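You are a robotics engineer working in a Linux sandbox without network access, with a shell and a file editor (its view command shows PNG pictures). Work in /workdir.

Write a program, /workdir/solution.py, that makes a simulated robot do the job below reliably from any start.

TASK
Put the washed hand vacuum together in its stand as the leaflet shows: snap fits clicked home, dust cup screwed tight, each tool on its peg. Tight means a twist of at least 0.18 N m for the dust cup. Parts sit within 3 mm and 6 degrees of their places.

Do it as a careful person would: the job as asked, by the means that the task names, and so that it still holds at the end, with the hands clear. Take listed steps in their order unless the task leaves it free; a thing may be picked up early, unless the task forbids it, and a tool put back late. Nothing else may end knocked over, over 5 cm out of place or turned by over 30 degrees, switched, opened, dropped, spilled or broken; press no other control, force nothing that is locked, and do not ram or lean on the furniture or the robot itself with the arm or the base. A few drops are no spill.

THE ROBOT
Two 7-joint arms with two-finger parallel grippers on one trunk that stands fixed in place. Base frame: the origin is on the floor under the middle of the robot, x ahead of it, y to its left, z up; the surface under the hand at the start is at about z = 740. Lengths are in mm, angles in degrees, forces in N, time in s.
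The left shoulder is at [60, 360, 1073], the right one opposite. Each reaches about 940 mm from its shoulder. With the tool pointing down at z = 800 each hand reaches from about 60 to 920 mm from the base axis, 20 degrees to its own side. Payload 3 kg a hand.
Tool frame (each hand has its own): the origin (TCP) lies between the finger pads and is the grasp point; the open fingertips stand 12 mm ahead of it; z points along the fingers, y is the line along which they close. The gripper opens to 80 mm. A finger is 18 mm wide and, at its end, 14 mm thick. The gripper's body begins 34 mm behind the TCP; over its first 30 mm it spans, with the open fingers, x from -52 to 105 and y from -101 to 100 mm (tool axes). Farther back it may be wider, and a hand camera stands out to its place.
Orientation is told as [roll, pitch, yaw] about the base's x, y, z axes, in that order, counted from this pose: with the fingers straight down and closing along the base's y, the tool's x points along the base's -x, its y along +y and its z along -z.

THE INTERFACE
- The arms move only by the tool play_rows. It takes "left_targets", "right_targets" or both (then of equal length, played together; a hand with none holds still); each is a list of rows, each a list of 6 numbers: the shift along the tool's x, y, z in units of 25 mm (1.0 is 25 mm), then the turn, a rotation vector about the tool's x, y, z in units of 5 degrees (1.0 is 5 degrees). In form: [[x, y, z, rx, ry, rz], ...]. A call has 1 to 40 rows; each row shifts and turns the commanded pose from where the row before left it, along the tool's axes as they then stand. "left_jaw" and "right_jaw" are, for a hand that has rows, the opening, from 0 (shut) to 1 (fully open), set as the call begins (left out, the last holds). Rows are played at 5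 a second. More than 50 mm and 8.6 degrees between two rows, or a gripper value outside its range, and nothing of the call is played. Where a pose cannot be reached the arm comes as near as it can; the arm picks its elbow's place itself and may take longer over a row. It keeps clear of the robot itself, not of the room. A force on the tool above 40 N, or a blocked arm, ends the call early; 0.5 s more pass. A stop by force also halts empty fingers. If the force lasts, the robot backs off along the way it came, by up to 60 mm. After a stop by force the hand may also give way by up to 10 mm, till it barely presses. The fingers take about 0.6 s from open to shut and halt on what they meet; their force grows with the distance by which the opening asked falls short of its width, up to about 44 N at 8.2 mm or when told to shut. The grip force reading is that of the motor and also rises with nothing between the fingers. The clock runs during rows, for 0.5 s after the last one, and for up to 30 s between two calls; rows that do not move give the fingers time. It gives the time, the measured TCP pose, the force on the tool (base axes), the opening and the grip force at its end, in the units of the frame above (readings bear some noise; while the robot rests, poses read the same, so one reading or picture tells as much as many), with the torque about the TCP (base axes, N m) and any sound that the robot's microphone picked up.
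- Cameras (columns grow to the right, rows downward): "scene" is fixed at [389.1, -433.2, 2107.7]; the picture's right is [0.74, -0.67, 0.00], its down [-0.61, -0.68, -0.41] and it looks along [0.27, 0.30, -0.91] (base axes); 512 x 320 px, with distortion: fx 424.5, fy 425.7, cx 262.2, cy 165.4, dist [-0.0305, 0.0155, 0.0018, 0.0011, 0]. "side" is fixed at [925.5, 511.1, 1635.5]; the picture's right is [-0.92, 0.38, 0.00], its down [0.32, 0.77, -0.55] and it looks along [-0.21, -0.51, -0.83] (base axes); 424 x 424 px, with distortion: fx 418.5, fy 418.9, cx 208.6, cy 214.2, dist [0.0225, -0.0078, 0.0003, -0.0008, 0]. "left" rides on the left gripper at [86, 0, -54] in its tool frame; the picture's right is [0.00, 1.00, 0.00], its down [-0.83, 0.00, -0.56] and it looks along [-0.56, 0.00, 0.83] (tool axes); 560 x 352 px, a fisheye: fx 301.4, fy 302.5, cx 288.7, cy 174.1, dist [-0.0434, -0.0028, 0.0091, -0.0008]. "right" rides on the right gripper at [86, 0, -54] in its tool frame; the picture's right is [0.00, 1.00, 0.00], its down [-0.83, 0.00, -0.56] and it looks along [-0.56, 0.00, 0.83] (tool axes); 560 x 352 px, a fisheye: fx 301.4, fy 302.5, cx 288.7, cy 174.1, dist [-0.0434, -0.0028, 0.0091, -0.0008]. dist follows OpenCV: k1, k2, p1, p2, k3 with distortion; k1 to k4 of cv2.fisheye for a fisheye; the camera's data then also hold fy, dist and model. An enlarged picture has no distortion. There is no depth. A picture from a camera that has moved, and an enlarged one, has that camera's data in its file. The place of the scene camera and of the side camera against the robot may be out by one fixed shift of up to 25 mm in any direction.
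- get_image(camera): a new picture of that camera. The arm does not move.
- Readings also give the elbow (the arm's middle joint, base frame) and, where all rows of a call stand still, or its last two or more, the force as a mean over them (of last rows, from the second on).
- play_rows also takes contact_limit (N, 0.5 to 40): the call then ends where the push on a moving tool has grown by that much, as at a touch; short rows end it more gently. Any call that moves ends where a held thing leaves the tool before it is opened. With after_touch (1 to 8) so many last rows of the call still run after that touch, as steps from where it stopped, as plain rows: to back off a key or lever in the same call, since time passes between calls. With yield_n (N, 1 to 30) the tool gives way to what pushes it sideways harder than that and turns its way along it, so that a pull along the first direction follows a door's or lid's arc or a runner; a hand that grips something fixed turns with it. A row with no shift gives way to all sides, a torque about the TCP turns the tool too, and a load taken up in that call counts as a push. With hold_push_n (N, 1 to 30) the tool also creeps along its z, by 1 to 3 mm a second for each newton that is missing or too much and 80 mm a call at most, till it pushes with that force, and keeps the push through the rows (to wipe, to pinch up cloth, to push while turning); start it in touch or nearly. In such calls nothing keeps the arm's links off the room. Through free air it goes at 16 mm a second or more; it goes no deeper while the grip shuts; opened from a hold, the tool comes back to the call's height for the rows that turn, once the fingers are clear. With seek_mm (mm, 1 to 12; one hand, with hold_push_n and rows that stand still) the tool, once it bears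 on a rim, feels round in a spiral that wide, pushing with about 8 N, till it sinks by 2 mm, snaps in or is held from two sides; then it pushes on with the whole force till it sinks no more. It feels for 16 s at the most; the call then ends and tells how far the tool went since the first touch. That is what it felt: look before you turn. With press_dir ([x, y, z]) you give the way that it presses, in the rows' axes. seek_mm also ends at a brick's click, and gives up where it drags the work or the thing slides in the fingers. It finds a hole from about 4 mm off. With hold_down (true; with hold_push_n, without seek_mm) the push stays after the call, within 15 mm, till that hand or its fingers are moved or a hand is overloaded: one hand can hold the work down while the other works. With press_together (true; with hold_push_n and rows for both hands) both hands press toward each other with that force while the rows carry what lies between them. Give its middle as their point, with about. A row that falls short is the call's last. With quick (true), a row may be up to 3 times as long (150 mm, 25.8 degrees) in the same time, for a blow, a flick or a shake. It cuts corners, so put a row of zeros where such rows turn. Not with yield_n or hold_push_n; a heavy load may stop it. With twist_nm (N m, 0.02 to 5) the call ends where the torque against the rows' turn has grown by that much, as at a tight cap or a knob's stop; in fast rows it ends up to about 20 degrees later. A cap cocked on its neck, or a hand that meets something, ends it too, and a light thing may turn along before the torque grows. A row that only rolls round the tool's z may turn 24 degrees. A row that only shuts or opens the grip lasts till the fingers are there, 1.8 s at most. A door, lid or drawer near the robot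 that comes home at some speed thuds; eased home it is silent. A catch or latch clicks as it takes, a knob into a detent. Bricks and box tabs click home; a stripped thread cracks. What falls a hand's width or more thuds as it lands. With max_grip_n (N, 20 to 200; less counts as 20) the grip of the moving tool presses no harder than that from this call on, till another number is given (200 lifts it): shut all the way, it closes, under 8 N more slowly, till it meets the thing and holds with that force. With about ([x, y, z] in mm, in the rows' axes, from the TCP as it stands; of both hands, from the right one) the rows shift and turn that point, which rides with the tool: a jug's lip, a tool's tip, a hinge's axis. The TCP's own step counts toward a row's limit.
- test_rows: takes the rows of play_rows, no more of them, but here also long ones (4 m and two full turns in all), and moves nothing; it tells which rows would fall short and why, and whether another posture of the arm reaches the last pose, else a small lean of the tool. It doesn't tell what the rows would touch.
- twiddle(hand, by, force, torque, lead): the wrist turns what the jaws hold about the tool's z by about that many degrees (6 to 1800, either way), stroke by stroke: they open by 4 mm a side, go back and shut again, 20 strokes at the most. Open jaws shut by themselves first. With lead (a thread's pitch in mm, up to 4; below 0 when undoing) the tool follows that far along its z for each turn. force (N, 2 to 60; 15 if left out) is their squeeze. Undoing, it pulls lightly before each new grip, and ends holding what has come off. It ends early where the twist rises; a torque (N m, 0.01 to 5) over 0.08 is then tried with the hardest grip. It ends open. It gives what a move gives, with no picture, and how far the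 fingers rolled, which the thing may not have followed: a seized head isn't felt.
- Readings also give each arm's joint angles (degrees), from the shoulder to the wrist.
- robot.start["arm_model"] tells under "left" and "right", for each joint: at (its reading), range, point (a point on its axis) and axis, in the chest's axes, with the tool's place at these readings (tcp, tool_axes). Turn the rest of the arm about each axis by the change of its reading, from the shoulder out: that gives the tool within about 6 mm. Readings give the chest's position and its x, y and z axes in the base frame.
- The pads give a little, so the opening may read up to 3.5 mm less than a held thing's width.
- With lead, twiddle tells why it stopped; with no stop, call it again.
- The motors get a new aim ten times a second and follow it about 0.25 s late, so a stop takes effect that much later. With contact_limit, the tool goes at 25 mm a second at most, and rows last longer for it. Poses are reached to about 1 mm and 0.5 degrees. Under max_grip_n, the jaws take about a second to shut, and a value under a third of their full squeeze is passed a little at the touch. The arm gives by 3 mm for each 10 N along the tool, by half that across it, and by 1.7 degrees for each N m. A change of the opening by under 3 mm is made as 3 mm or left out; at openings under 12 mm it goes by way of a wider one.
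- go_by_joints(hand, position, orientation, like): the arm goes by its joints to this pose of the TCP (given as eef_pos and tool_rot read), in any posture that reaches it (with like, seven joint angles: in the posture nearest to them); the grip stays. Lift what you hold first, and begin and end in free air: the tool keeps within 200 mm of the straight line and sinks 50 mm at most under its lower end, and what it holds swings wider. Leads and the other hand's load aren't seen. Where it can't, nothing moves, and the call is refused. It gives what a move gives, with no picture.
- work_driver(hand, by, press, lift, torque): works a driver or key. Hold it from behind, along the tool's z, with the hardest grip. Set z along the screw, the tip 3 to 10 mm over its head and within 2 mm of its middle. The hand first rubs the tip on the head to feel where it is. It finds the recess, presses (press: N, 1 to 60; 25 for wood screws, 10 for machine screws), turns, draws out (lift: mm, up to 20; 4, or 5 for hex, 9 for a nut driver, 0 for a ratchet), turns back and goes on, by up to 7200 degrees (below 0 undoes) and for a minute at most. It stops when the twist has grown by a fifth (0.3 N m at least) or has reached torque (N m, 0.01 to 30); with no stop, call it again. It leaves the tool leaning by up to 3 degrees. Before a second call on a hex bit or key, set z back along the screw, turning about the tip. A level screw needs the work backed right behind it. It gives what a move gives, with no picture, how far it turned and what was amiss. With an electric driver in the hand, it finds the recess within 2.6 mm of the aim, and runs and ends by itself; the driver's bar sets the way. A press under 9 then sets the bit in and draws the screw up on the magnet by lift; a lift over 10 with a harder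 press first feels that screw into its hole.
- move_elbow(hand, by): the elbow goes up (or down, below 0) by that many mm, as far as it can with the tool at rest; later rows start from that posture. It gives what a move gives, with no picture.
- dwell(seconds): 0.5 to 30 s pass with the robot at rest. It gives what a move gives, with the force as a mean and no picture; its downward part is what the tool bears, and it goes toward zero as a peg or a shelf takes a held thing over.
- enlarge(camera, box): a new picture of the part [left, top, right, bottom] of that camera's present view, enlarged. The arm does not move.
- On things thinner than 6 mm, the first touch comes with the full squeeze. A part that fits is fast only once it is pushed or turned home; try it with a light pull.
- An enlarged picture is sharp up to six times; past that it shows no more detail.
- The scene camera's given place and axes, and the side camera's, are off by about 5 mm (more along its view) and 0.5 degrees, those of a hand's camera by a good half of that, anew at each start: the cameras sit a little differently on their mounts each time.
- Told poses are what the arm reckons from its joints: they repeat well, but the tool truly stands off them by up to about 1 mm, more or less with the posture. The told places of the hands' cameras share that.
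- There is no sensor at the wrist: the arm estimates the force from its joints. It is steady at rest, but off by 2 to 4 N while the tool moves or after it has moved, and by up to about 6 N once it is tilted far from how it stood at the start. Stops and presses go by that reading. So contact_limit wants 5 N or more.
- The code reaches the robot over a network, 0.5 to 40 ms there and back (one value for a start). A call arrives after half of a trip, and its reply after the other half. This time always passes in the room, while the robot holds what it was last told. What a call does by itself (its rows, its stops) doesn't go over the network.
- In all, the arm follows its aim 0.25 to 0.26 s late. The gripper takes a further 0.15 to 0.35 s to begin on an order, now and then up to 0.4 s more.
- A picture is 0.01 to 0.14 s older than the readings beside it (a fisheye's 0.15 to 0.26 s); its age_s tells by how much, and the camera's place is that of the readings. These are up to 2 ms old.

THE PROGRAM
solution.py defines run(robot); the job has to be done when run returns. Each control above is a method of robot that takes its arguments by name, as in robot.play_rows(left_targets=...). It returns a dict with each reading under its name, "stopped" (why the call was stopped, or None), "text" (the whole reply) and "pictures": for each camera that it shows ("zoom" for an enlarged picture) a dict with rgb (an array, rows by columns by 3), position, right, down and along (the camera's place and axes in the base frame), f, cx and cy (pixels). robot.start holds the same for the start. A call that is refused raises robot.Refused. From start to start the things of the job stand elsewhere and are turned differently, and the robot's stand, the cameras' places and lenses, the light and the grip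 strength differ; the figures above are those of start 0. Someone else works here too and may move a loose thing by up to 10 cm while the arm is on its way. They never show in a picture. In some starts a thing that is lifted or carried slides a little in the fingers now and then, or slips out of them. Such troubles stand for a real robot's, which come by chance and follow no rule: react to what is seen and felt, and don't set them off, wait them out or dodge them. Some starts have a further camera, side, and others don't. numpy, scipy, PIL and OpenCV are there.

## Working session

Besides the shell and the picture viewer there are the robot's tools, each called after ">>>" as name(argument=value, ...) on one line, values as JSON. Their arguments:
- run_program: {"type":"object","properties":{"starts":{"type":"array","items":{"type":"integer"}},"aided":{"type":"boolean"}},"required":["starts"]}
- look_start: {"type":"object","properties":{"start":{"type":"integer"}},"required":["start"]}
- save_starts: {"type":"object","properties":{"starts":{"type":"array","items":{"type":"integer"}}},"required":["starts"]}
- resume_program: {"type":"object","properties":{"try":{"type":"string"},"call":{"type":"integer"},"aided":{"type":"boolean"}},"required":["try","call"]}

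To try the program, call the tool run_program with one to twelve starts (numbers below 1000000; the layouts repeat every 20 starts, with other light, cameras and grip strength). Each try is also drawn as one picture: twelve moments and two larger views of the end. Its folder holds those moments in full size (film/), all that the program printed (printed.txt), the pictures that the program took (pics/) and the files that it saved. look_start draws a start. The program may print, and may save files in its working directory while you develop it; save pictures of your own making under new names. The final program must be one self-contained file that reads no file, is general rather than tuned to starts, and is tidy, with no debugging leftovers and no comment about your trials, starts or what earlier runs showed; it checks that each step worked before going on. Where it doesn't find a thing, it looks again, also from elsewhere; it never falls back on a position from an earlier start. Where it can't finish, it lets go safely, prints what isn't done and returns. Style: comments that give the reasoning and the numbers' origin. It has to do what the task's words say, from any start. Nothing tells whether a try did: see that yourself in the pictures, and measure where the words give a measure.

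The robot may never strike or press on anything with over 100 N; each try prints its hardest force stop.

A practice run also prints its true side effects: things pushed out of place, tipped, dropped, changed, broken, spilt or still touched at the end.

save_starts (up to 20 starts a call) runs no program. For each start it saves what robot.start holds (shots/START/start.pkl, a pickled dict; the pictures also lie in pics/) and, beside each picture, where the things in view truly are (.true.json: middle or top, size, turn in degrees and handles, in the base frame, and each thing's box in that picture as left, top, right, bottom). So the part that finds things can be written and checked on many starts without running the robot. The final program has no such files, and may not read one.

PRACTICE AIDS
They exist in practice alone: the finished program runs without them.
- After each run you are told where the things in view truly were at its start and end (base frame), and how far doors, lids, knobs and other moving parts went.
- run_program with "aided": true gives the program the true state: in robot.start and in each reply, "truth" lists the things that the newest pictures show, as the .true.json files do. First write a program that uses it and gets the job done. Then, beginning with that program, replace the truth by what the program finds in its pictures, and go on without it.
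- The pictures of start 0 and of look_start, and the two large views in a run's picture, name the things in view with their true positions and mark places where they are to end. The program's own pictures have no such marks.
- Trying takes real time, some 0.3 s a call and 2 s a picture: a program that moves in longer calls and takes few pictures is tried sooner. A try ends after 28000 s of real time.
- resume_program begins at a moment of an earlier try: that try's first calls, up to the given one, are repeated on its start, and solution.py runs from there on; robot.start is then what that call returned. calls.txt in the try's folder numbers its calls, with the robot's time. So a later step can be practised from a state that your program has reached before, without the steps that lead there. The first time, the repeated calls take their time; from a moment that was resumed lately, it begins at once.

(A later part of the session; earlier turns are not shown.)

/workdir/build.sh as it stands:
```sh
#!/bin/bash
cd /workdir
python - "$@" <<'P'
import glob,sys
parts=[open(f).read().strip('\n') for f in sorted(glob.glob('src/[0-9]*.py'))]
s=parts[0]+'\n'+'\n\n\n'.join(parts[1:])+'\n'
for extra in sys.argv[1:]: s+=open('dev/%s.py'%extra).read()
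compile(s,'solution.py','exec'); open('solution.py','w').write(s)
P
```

View /workdir/v/a.png

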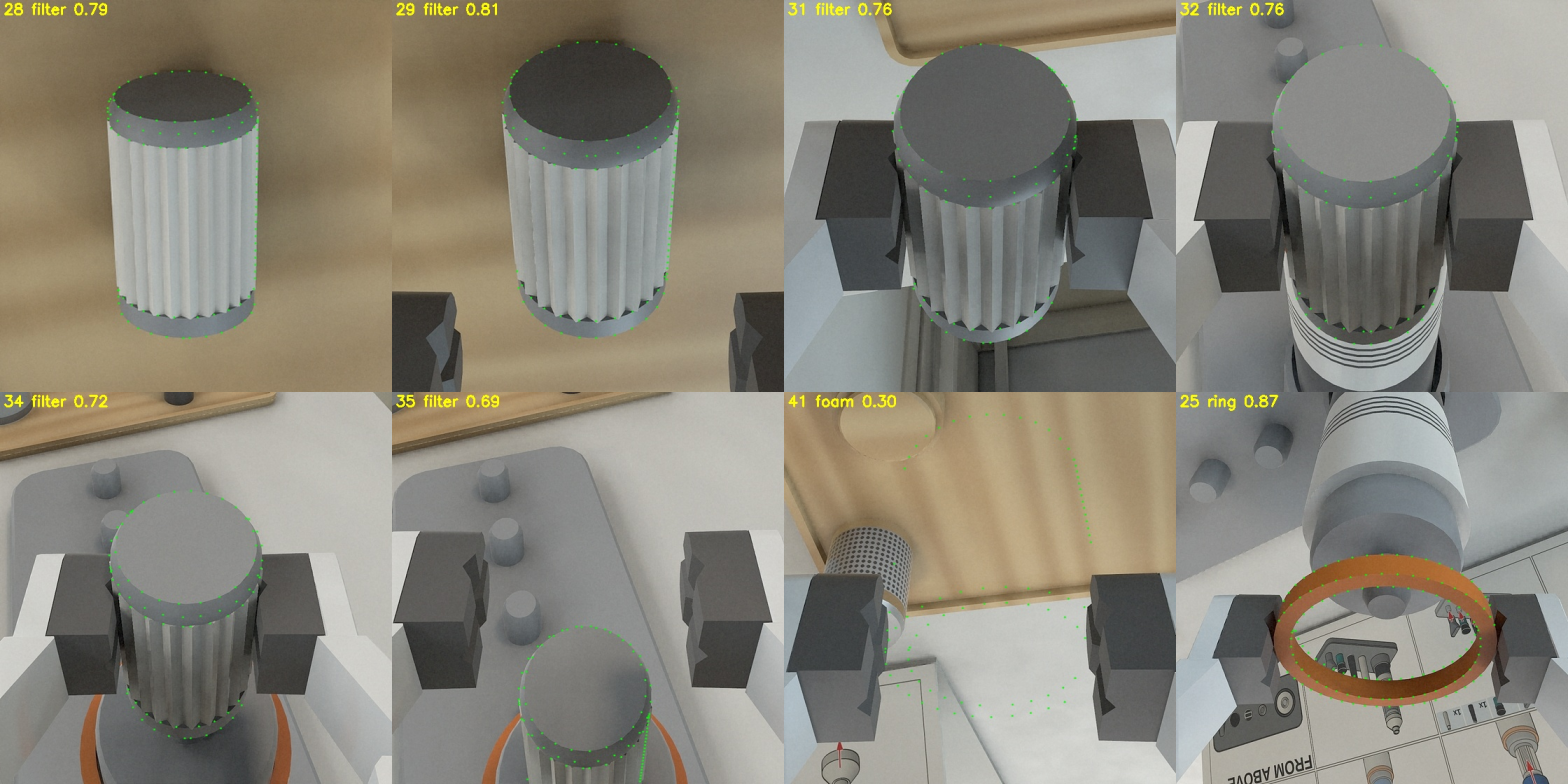

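```bash
cd /workdir && ./build.sh debug && wc -l src/* solution.py && cat src/00_head* src/10_geometry* src/50_arm*
```

```text
     1 src/00_head.py
    81 src/10_geometry.py
   153 src/20_solids.py
    60 src/25_catalogue.py
    28 src/26_parts.py
    56 src/27_hand.py
   216 src/30_views.py
   129 src/35_finder.py
    72 src/40_kinematics.py
   153 src/50_arm.py
   142 src/60_bench.py
   218 src/70_planner.py
   405 src/80_job.py
  1765 solution.py
  3479 total
"""Puts the hand vacuum together in its stand, in the order of the leaflet."""
import functools
import itertools
import math
from collections import namedtuple

import cv2
import numpy as np
from scipy.ndimage import maximum_filter, minimum_filter
from scipy.spatial.transform import Rotation

# ======================================================================================
# Poses: 4 x 4 matrices, lengths in mm, angles in degrees
# ======================================================================================

X, Y, Z = np.eye(3)


def unit(v):
    return v / np.maximum(np.linalg.norm(v, axis=-1, keepdims=True), 1e-9)


def pose(axes=np.eye(3), at=(0, 0, 0)):
    T = np.eye(4)
    T[:3, :3], T[:3, 3] = axes, at
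    return T


def shift(*v):
    return pose(at=v[0] if len(v) == 1 else v)


def turn(axis, degrees):
    return pose(Rotation.from_rotvec(np.asarray(axis) * math.radians(degrees)).as_matrix())


def inverse(T):
    return pose(T[:3, :3].T, -T[:3, :3].T @ T[:3, 3])


def apply(T, points):
    return points @ T[:3, :3].T + T[:3, 3]


def about(T, centre):
    """The motion T, its turn taken round `centre`."""
    return shift(centre) @ T @ shift(-np.asarray(centre))


def nudge(step):
    """A small motion from six numbers: a shift in mm, then a rotation vector in radians."""
    return pose(Rotation.from_rotvec(step[3:]).as_matrix(), step[:3])


def rotvec(axes):
    return Rotation.from_matrix(axes).as_rotvec()


def angle(a, b):
    return math.degrees(math.acos(np.clip(unit(a) @ unit(b), -1, 1)))


def swing(a, b):
    """The shortest turn that takes direction a to direction b."""
    return turn(unit(np.cross(a, b)), angle(a, b))


def heading(v):
    return math.degrees(math.atan2(v[1], v[0]))


def apart(A, B):
    """Distance and angle between two poses."""
    return (np.linalg.norm(A[:3, 3] - B[:3, 3]),
            math.degrees(np.linalg.norm(rotvec(A[:3, :3].T @ B[:3, :3]))))


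def between(A, B, share):
    return pose(A[:3, :3] @ Rotation.from_rotvec(share * rotvec(A[:3, :3].T @ B[:3, :3])).as_matrix(),
                A[:3, 3] + share * (B[:3, 3] - A[:3, 3]))


# ======================================================================================
# Driving the arms
# ======================================================================================

class Trouble(Exception):
    """A step didn't go as it should. The job then looks round afresh and tries again."""


class Link:
    """The line to the robot. It keeps the latest readings and all that the microphone has heard."""

    def __init__(self, robot):
        self.robot, self.readings, self.sounds = robot, robot.start, []

    def call(self, control, **arguments):
        try:
            reply = getattr(self.robot, control)(**{key: value for key, value in arguments.items() if value is not None})
        except self.robot.Refused as refusal:
            raise Trouble(f"{control} was refused: {refusal}") from None
        if "left_eef_pos" in reply:
            self.readings = reply
        for line in reply["text"].splitlines():
            if line.startswith("heard:"):
                self.sounds += line[6:].replace(",", " ").split()
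        return reply


class Arm:
    STILL = [0.0] * 6

    def __init__(self, link, side):
        start = link.robot.start
        self.link, self.side, self.outward = link, side, 1 if side == "left" else -1
        self.chain = Chain(start["arm_model"][side], pose(np.transpose(start["chest axes"]), start["chest position"]),
                           self.outward)
        self.aim = self.T       # the pose last commanded
        self.mount = Mount()
        self.first_view = View(start["pictures"][side], self.mount, self.T, self.opening)
        self.held, self.grip, self.held_width = None, None, None      # the part's name, its pose in the tool, its width

    def reading(self, name):
        return np.array(self.link.readings[f"{self.side}_{name}"], float)

    @property
    def T(self):
        return pose(Rotation.from_euler("xyz", self.reading("tool_rot"), degrees=True).as_matrix(),
                    self.reading("eef_pos")) @ DOWN

    @property
    def joints(self):
        return self.reading("joint angles")

    @property
    def force(self):
        return self.reading("wrist_force")

    @property
    def opening(self):
        return float(self.reading("gripper_width"))

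    @property
    def load(self):
        return Thing(self.held, self.T @ self.grip)

    def balls(self):
        """The hand and what it holds, in the tool frame."""
        balls = hand_balls(round(self.opening))
        if self.held:
            balls = np.concatenate([balls, np.c_[apply(self.grip, SHAPES[self.held].skin[:200]), np.full(200, 3)]])
        return balls

    def play(self, rows, opening=None, **options):
        """Plays rows; gives the reason if they were stopped."""
        if opening is not None:
            options[self.side + "_jaw"] = float(np.clip(opening / 80, 0, 1))
        for k in range(0, len(rows), 40):
            stopped = self.link.call("play_rows", **{self.side + "_targets": rows[k:k + 40]}, **options)["stopped"]
            if stopped:
                return stopped
        return None

    def jaws(self, opening, **options):
        self.play([self.STILL] * 4, opening, **options)

    def line(self, goal, pace=20.0, turn_pace=6.0, **limits):
        """Moves the aim straight to the goal, `pace` mm a row, and lets the arm settle.

        The joints move in steps that leave the tool some 0.3 mm to either side of its aim. Correcting
        by the readings would only add a second such error, so the rows count from the aim.
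        """
        start = self.aim
        mm, degrees = apart(start, goal)
        count = max(1, math.ceil(mm / pace), math.ceil(degrees / turn_pace))
        marks = [between(start, goal, k / count) for k in range(count + 1)]
        steps = [inverse(a) @ b for a, b in zip(marks, marks[1:])]
        rows = [np.r_[T[:3, 3] / 25, np.degrees(rotvec(T[:3, :3])) / 5].tolist() for T in steps]
        stopped = self.play(rows + [self.STILL] * 3, **limits)
        self.aim = goal
        if stopped:     # the aim then lies on the line, as far along as the tool got
            way, got = (np.r_[T[:3, 3] - start[:3, 3], 50 * rotvec(start[:3, :3].T @ T[:3, :3])] for T in (goal, self.T))
            self.aim = between(start, goal, way @ got / (way @ way)) if way @ way > 1 else self.T
        return stopped

    def step(self, *by, **options):
        return self.line(shift(*by) @ self.aim, **options)

    def must_go_on(self, stopped):
        """Whether a move is to be taken up again after this stop. Soft parts seem to leave the tool when they don't."""
        if stopped and "left the tool" not in stopped:
            raise Trouble(f"the {self.side} arm was {stopped}")
        if self.held and self.opening < self.held_width - 4:
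            name, self.held = self.held, None
            raise Trouble(f"the {name} slipped out of the fingers")
        return bool(stopped)

    def reach(self, goal, **options):
        """Goes to the goal in a straight line through free air."""
        for _ in range(4):
            if max(apart(self.aim, goal)) > 0.05:
                self.must_go_on(self.line(goal, **options))
        if max(apart(self.T, goal)) > 4:
            self.aim = self.T
            raise Trouble(f"the {self.side} arm falls short of its goal")

    def hop(self, goal, posture):
        """Goes to the goal by the joints, ending in about that posture."""
        R = (goal @ DOWN)[:3, :3]
        yaw = math.atan2(R[1, 0], R[0, 0])
        rest = turn(Z, -math.degrees(yaw))[:3, :3] @ R      # taken apart this way, a level tool is no special case
        angles = np.degrees([math.atan2(-rest[1, 2], rest[1, 1]), math.atan2(-rest[2, 0], rest[0, 0]), yaw])
        for _ in range(3):
            stopped = self.link.call("go_by_joints", hand=self.side, position=goal[:3, 3].tolist(),
                                     orientation=angles.tolist(), like=posture.tolist())["stopped"]
            self.aim = self.T if stopped else goal
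            if not self.must_go_on(stopped):
                return

    def look(self, points=None):
        """A picture from this hand's camera: all of it, or enlarged round the given points."""
        if points is None:
            picture = self.link.call("get_image", camera=self.side)["pictures"][self.side]
        else:
            # The camera rides with the tool, so the first picture tells where in the frame a point is.
            uv = self.first_view.pixels(apply(self.first_view.tool @ inverse(self.T), points))
            size = np.array(self.first_view.rgb.shape[1::-1])
            low, high = np.clip(uv.min(0), 0, size), np.clip(uv.max(0), 0, size)
            half = np.clip((high - low).max() / 2 + 15, 45, size[1] // 2 - 1)
            middle = np.clip((low + high) / 2, half, size - half)
            box = [int(v) for v in (*(middle - half), *(middle + half))]
            picture = self.link.call("enlarge", camera=self.side, box=box)["pictures"]["zoom"]
        return View(picture, self.mount, self.T, self.opening)
```

```bash
cd /workdir && cat src/80_job*
```

```text
# ======================================================================================
# The job
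# ======================================================================================

# Tool poses (x, y outward, yaw) for looking over the table from above the leaflet and the finished
# vacuum. Each spot shows from several sides. The second round is for things that the first one misses.
SURVEYS = (((700, 450, -90), (720, 180, -90), (640, 100, 0), (720, 30, 90), (700, 250, 90), (580, 350, 0)),
           ((560, 540, 0), (760, 560, -45), (780, 300, -20), (770, 90, 30), (520, 20, 45), (500, 240, 0), (520, 420, 90)))
SURVEY_Z = 1020
PARKING = (420, 420, 1060)

GRIP = 30               # N: pads at this force carry about 40 N of push, more than any snap fit wants
TOUCH = 8               # N: a guarded move ends here, clear of the force reading's 4 N of drift
PRESS = 32              # N: snap fits want up to 25, and the robot stops itself at 40
STIFFNESS = np.array([6.7, 6.7, 1.7])       # N per mm that the aim lies beyond a blocked tool
TIGHT = 0.45            # N m: the 0.18 asked for, with room for the reading's 0.1 of noise
# Where to try next when a part lands on a rim: rings round the aim, as wide as the narrowest chamfer.
SEARCH = [(0, 0), (0, 0)] + [(r * math.cos(a), r * math.sin(a)) for r in (1.3, 2.6) for a in np.arange(0, 720, 120) / 57.3 * 1.25]


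class Job:
    def __init__(self, robot):
        self.link = Link(robot)
        self.arms = [Arm(self.link, side) for side in ("left", "right")]
        self.bench = Bench()
        self.planner = Planner(self.bench, self.arms)
        self.carrying = None        # the move that is under way
        self.screwed = 0.0          # degrees that the cup has been turned since it was put on
        self.tight = False

    # ---- getting about ----

    def travel(self, arm, goal, posture=None):
        if posture is None:
            (posture,), (cost,) = postures_for(arm.chain, goal[None], np.vstack([SEEDS, arm.joints]))
            if cost == np.inf:
                raise Trouble(f"out of the {arm.side} arm's reach")
        way = self.planner.path(arm, goal, posture)
        # The robot finds its own way within a hop, so the hops are kept short.
        stops = [joints for a, b in zip(way, way[1:])
                 for joints in np.linspace(a, b, math.ceil(np.abs((b - a) / (30, 30, 30, 30, 45, 45, 70)).max()) + 1)[1:]]
        for joints in stops[:-1]:
            arm.hop(arm.chain.forward(joints[None])[0][0], joints)
        arm.hop(goal, posture)
        arm.play([Arm.STILL] * 3)       # a picture is a quarter of a second old

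    def park(self, arm):
        goal = shift(np.array(PARKING) * (1, arm.outward, 1)) @ DOWN
        if apart(arm.T, goal)[0] > 20:
            self.travel(arm, goal)

    def withdraw(self, arm):
        """Lifts the hand, wherever it is, till it is clear of everything."""
        balls = placed(arm.balls(), np.array([raised(arm.T, rise) for rise in Planner.RISES]))
        free = (self.bench.clearance(balls) > 12) & ((balls[..., 2] - balls[..., 3]).min(1) > OVERHEAD)
        if not free[0]:
            arm.step(0, 0, Planner.RISES[free.argmax() if free.any() else -1], contact_limit=2 * TOUCH)

    # ---- looking ----

    def survey(self):
        """Maps the table. Parts that are still where the map has them aren't searched for again."""
        bench, views = self.bench, []
        for arm in self.arms:
            self.park(arm)
        for poses in SURVEYS:
            for arm in self.arms:
                for x, y, yaw in poses:
                    self.travel(arm, shift(x, y * arm.outward, SURVEY_Z) @ turn(Z, yaw * arm.outward) @ DOWN)
                    views.append(arm.look())
                self.park(arm)
            if not bench.find_supports(views):
                continue
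            bench.calibrate(views, (6, 4, 2.5, 1.5))
            bench.forget_moved(views)
            bench.find_parts(bench.missing(), views)
            bench.calibrate(views, (2.5, 1.5, 1))
            bench.settle()
            if not bench.missing():
                return
        if "stand" not in bench.things:
            raise Trouble("the stand isn't to be seen")

    def locate(self, thing, views, slack, axes=np.eye(3), others=None):
        """Fits a thing to enlarged views; tells whether it is there."""
        return refit(thing, views, slack, self.bench.others(thing) if others is None else others, axes) > SEEN

    def sight_load(self, arm, view):
        """Finds how the part lies in the fingers: it can shift along the pads and swivel between them."""
        load = arm.load
        if not self.locate(load, [view], (1, 0.3, 1, 0.5, 2.5, 0.5), arm.T[:3, :3]):
            arm.held = None
            raise Trouble(f"the {load.name} isn't in the fingers as it should be")
        arm.grip = inverse(arm.T) @ load.T

    def sight_seat(self, name, view, load=()):
        """Finds what the part goes onto, if the view shows it."""
        bench = self.bench
        receiver = bench.things[PARTS[name].onto]
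        before, others = receiver.T, [*bench.others(receiver), *load]
        if len(visible_edges(receiver, view, others)) < 40:
            return
        found = self.locate(receiver, [view], (1, 1, 0.3, 0.01, 0.01, 0.01 if receiver.shape.round else 0.2), others=others)
        moved = apply(receiver.T @ inverse(before), bench.seat(name)[:3, 3]) - bench.seat(name)[:3, 3]
        if not found or np.linalg.norm(moved) > 8:
            receiver.T = before
            raise Trouble(f"the {receiver.name} isn't where it was")
        for other in ["stand", *bench.seated]:
            if bench.things[other] is not receiver:
                bench.things[other].T = shift(moved) @ bench.things[other].T

    def mouth(self, name):
        """Points round the top of what the part goes onto."""
        seat = self.bench.seat(name)
        return apply(seat, np.array(list(itertools.product((-26, 26), (-26, 26), (PARTS[name].travel, PARTS[name].travel - 20)))))

    # ---- taking and leaving ----

    def come_down(self, arm, thing, grasp, station, opening, rises=None):
        """Brings the open hand down over a part, aiming by two pictures on the way. Gives the nearer one."""
        thing.T = station.part
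        arm.jaws(opening)
        self.travel(arm, raised(thing.T @ grasp.T, station.rise), station.posture)
        views = []
        for rise in rises or (station.rise, 32):
            arm.reach(raised(thing.T @ grasp.T, rise), contact_limit=TOUCH)
            views.append(arm.look(thing.skin))
            if not all(self.locate(thing, some, resting_slack(thing, 1)) for some in (views[-1:], views)[:len(views)]):
                raise Trouble(f"the {thing.name} isn't where it was")
        return views[-1]

    def pinch_lightly(self, arm, width, least, most):
        """Grips a soft part with a force between these two, so that it stays round.

        The jaws miss the opening asked by up to 1 mm and push with 5.4 N for each mm, and they make no
        small changes. So they open and shut again until the force is right.
        """
        ask = width - 0.4
        for _ in range(25):
            arm.jaws(ask, max_grip_n=200)
            force = arm.reading("grip_force")
            if least < force < most:
                return
            ask += min(force - (least + most) / 2, 4) / 8 if force > least else -0.2 - 0.3 * max(arm.opening - width, 0)
            arm.jaws(width + 5)
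        raise Trouble("the jaws find no light grip")

    def take(self, name, move):
        """Picks the part up. Gives False, with the hand empty, if it turns out to lie the other way round."""
        arm, grasp, thing = move.arm, move.grasp, self.bench.things[name]
        self.park(next(a for a in self.arms if a is not arm))
        view = self.come_down(arm, thing, grasp, move.source, grasp.width + 10)
        if name == "filter" and wrong_end(thing, view):
            thing.T = thing.T @ about(turn(X, 180), thing.shape.middle)
            self.withdraw(arm)
            return False
        arm.reach(thing.T @ grasp.T, pace=5, contact_limit=TOUCH)
        if name == "ring":
            self.pinch_lightly(arm, grasp.width, 0.35, 1.5)
        elif name == "foam":
            self.pinch_lightly(arm, grasp.width - 1.5, 0.9, 2.8)
        else:
            arm.jaws(0, max_grip_n=GRIP)
        if abs(arm.opening - grasp.width + 1.5) > 3.5:
            raise Trouble(f"the fingers closed to {arm.opening:.0f} mm on the {name}")
        arm.held, arm.held_width, arm.grip = name, arm.opening, inverse(grasp.T)
        self.carrying = move._replace(source=move.source._replace(part=thing.T))
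        del self.bench.things[name]
        arm.reach(raised(thing.T @ grasp.T, 14), pace=2)
        arm.reach(raised(thing.T @ grasp.T, move.source.rise))
        self.sight_load(arm, arm.look(arm.load.skin))
        return True

    def let_go(self, arm, rise):
        load = arm.load
        arm.jaws(self.carrying.grasp.width + 7)
        self.bench.things[load.name], arm.held, self.carrying = load, None, None
        arm.reach(raised(arm.aim, rise), contact_limit=2 * TOUCH)

    def put_down(self, arm, station):
        """Leaves the held part on a free place."""
        def tool(rise):
            return raised(station.part, rise) @ inverse(arm.grip)

        self.travel(arm, tool(station.rise), station.posture)
        self.sight_load(arm, arm.look(arm.load.skin))
        arm.reach(tool(12), contact_limit=TOUCH)
        arm.line(tool(-0.5), pace=2, contact_limit=TOUCH)
        name = arm.held
        self.let_go(arm, station.rise)
        self.bench.things[name].T = station.part

    def press(self, arm, idle, force, depth, click=None):
        """Pushes straight down, up to that force, by `depth` at most or till a click; then eases off."""
        start, aim, heard = arm.T[:3, 3], arm.aim, len(self.link.sounds)
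        for _ in range(16):
            load, moved = arm.force - idle, arm.T[:3, 3] - start
            if load[2] > force - 1 or -moved[2] > depth or click in self.link.sounds[heard:]:
                break
            # Under load the arm also gives sideways; that would tip the work, so it is steered back.
            if arm.step(*0.7 * (load / STIFFNESS - moved)[:2], -min(2.5, (force - load[2]) / STIFFNESS[2])):
                break
        arm.line(raised(aim, arm.T[2, 3] - aim[2, 3]))

    def insert(self, arm, station):
        """Lowers the held part into its place and presses it home."""
        name = arm.held
        part = PARTS[name]

        def tool(rise, aside=(0, 0)):
            seat = self.bench.seat(name)
            return shift(*aside, rise) @ pose(station.part[:3, :3], seat[:3, 3]) @ inverse(arm.grip)

        def look():
            view = arm.look(np.concatenate([arm.load.skin, self.mouth(name)]))
            self.sight_load(arm, view)
            self.sight_seat(name, view, [arm.load])

        end = RING_DROP if name == "ring" else 0
        self.travel(arm, tool(end + station.rise), station.posture)
        # A hand that leans far has the seat under its camera's chin; it stands back for the first look.
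        back = -50 * arm.T[:2, 2] * (arm.T[2, 0] > 0.5)
        arm.reach(tool(end + station.rise, back))
        look()
        arm.reach(tool(end + station.rise))
        for aside in SEARCH:
            arm.reach(tool(part.travel + 6), contact_limit=TOUCH)
            look()
            arm.reach(tool(part.travel + 3, aside), contact_limit=TOUCH)
            idle = arm.force
            for _ in range(3):
                stopped = arm.line(tool(end - 0.5, aside), pace=1.5, contact_limit=TOUCH)
                if not stopped or "left the tool" not in stopped:
                    break
            gap = arm.load.T[2, 3] - self.bench.seat(name)[2, 3] - end
            if gap < 4:
                break
            arm.step(0, 0, part.travel + 5 - gap - end, pace=3)
        else:
            raise Trouble(f"the {name} doesn't go in")
        if part.snaps and "snap" not in self.link.sounds:
            self.press(arm, idle, PRESS, gap + 3, "snap")
        else:
            self.press(arm, idle, PRESS / 2 if gap > 1.5 and name not in ("ring", "foam", "cup") else 0, gap)
        self.let_go(arm, station.rise)

    def tamp(self, name):
        """Presses a part home with the fingertips. Those for the ring and the foam straddle what these are on."""
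        thing, opening = self.bench.things[name], dict(ring=42, foam=27).get(name, 0)
        grasp = Grasp(0, shift(0, 0, thing.shape.height) @ DOWN @ shift(0, 0, -12), opening)
        upright = raised(self.bench.seat(name), thing.centre[2] - thing.shape.middle[2] - self.bench.seat(name)[2, 3])
        choices = self.planner.stations(name, Planner.alike(name, upright), grasp, opening, 28, skip=(name, PARTS[name].onto))
        if not choices:
            raise Trouble(f"no hand can press on the {name}")
        arm, station = min(choices.items(), key=lambda item: item[1].cost)
        self.park(next(a for a in self.arms if a is not arm))
        arm.jaws(opening, max_grip_n=200)
        self.travel(arm, raised(station.part @ grasp.T, station.rise), station.posture)
        arm.reach(raised(station.part @ grasp.T, 8), contact_limit=TOUCH)
        idle, home = arm.force, self.bench.seat(name)[2, 3] + thing.shape.height + 12
        arm.step(0, 0, home - 1 - arm.T[2, 3], pace=1.5, contact_limit=TOUCH)
        self.press(arm, idle, PRESS + 3 if PARTS[name].snaps or self.tight else TOUCH, arm.T[2, 3] - home + 1.5, "snap")
        arm.reach(raised(arm.aim, station.rise))
        arm.jaws(40)
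        return arm

    def sits_home(self, arm, name):
        """Whether a picture shows the part in its place. The map gets the pose that it shows."""
        thing, seat = self.bench.things[name], self.bench.seat(name)
        thing.T = pose(swing(thing.axis, Z)[:3, :3] @ thing.T[:3, :3], seat[:3, 3])
        view = arm.look(np.concatenate([thing.skin, self.mouth(name)]))
        if not self.locate(thing, [view], (0.3, 0.3, 2, 1.5, 1.5, 0.01 if thing.shape.round else 1)):
            raise Trouble(f"the {name} isn't in its place")
        # The task allows 3 mm and 6 degrees; the picture tells them to about 1 mm and 2 degrees.
        return np.linalg.norm(thing.T[:3, 3] - seat[:3, 3]) < 2.2 and angle(thing.axis, Z) < 4.5

    def install(self, name):
        for _ in range(7):
            what, move, to_seat = self.planner.first_move(name)
            if not self.take(what, move):
                continue
            if not to_seat:
                self.put_down(move.arm, move.target)
                continue
            self.link.sounds.clear()
            self.insert(move.arm, move.target)
            arm = move.arm
            for tamps_left in (2, 1, 0):
                if self.sits_home(arm, name) and (not PARTS[name].snaps or "snap" in self.link.sounds):
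                    thing = self.bench.things[name]
                    thing.T = pose(swing(thing.axis, Z)[:3, :3] @ thing.T[:3, :3], (*thing.centre[:2], self.bench.seat(name)[2, 3]))
                    self.bench.seated.append(name)
                    return
                if tamps_left and (PARTS[name].snaps or name in EITHER_WAY_UP):
                    arm = self.tamp(name)
                else:
                    break
        raise Trouble(f"the {name} won't go home")

    # ---- the dust cup's thread ----

    def ease(self, arm, idle):
        """Moves a gripping hand sideways till it hardly pushes on the work."""
        load = (arm.force - idle) * (1, 1, 0)
        if np.linalg.norm(load) > 2.5:
            arm.step(load / STIFFNESS)

    def screw_cup(self):
        """One hand holds the motor, which would turn along in the stand; the other turns the cup."""
        bench = self.bench
        (holder, hold, holding), (turner, twist, turning) = self.planner.screwing()
        motor, cup = bench.things["motor"], bench.things["cup"]
        self.park(turner)
        self.come_down(holder, motor, hold, holding, hold.width + 12, (24, 0))      # from higher up, the cup hides it
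        holder.reach(motor.T @ hold.T, pace=5, contact_limit=TOUCH)
        holder_idle = holder.force
        holder.jaws(0, max_grip_n=20)       # slips at about 0.65 N m, so the thread can't be stripped
        if abs(holder.opening - hold.width) > 3.5:
            raise Trouble("the hand missed the motor")
        self.ease(holder, holder_idle)
        self.come_down(turner, cup, twist, turning, twist.width + 8)
        start = cup.T @ twist.T

        def torques():
            return np.array([turner.reading("torque")[2], -holder.reading("torque")[2]])

        def roll(degrees, **limits):
            before = turner.aim
            stopped = turner.line(before @ turn(Z, degrees) @ shift(0, 0, CUP_THREAD * degrees / 360), turn_pace=3, **limits)
            self.screwed += apart(before, turner.aim)[1]
            return stopped

        self.link.sounds.clear()
        while not self.tight:
            if self.screwed > 720:
                raise Trouble("the cup's thread doesn't take")
            turner.reach(start, pace=5, turn_pace=8, contact_limit=TOUCH if turner.T[2, 3] > start[2, 3] + 5 else None)
            idle, slack = turner.force, torques()
            turner.jaws(0, max_grip_n=GRIP)
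            if abs(turner.opening - twist.width) > 3.5:
                raise Trouble("the hand missed the cup")
            self.ease(turner, idle)
            turner.step(0, 0, -3)        # 5 N, so that the thread catches
            for _ in range(2):
                stopped = roll(STROKE / 2, twist_nm=0.3)
                self.ease(turner, idle)
                # The twist grows by 0.13 N m a degree once the cup is down on the ring.
                for _ in range(8 if stopped or np.mean(torques() - slack) > 0.2 else 0):
                    if np.mean(torques() - slack) > TIGHT:
                        self.tight = True
                        break
                    roll(1.5)
                if self.tight:
                    break
            turner.step(0, 0, 3)
            turner.jaws(twist.width + 8)
        cup.T = raised(bench.seat("cup"), -CUP_THREAD)
        turner.reach(raised(turner.aim, turning.rise), contact_limit=2 * TOUCH)
        self.park(turner)
        holder.jaws(hold.width + 12)
        holder.reach(raised(holder.aim, holding.rise), contact_limit=2 * TOUCH)

    # ---- the whole ----

    def recover(self):
        """Frees both hands after trouble: a held part goes back where it came from."""
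        for arm in sorted(self.arms, key=lambda arm: -arm.T[2, 3]):
            try:
                if arm.held:
                    self.withdraw(arm)
                    self.put_down(arm, self.carrying.source)
            except Trouble as trouble:
                print(trouble)
            arm.held = None
            arm.jaws(min(arm.opening + 10, 80))
            self.withdraw(arm)

    def undone(self):
        return [f"the {name} isn't in its place" for name in PARTS if name not in self.bench.seated] \
            + ["the cup isn't screwed tight"] * (not self.tight)

    def work(self):
        self.survey()
        for name in PARTS:
            if name not in self.bench.seated:
                if name not in self.bench.things:
                    raise Trouble(f"the {name} isn't to be seen")
                self.install(name)
            if name == "cup" and not self.tight:
                self.screw_cup()
        for arm in self.arms:
            self.park(arm)


def run(robot):
    job = Job(robot)
    for _ in range(6):
        try:
            job.work()
            print("The vacuum is put together.")
            return
        except Trouble as trouble:
            print(trouble)
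            job.recover()
    print("Not done:", "; ".join(job.undone()))
```

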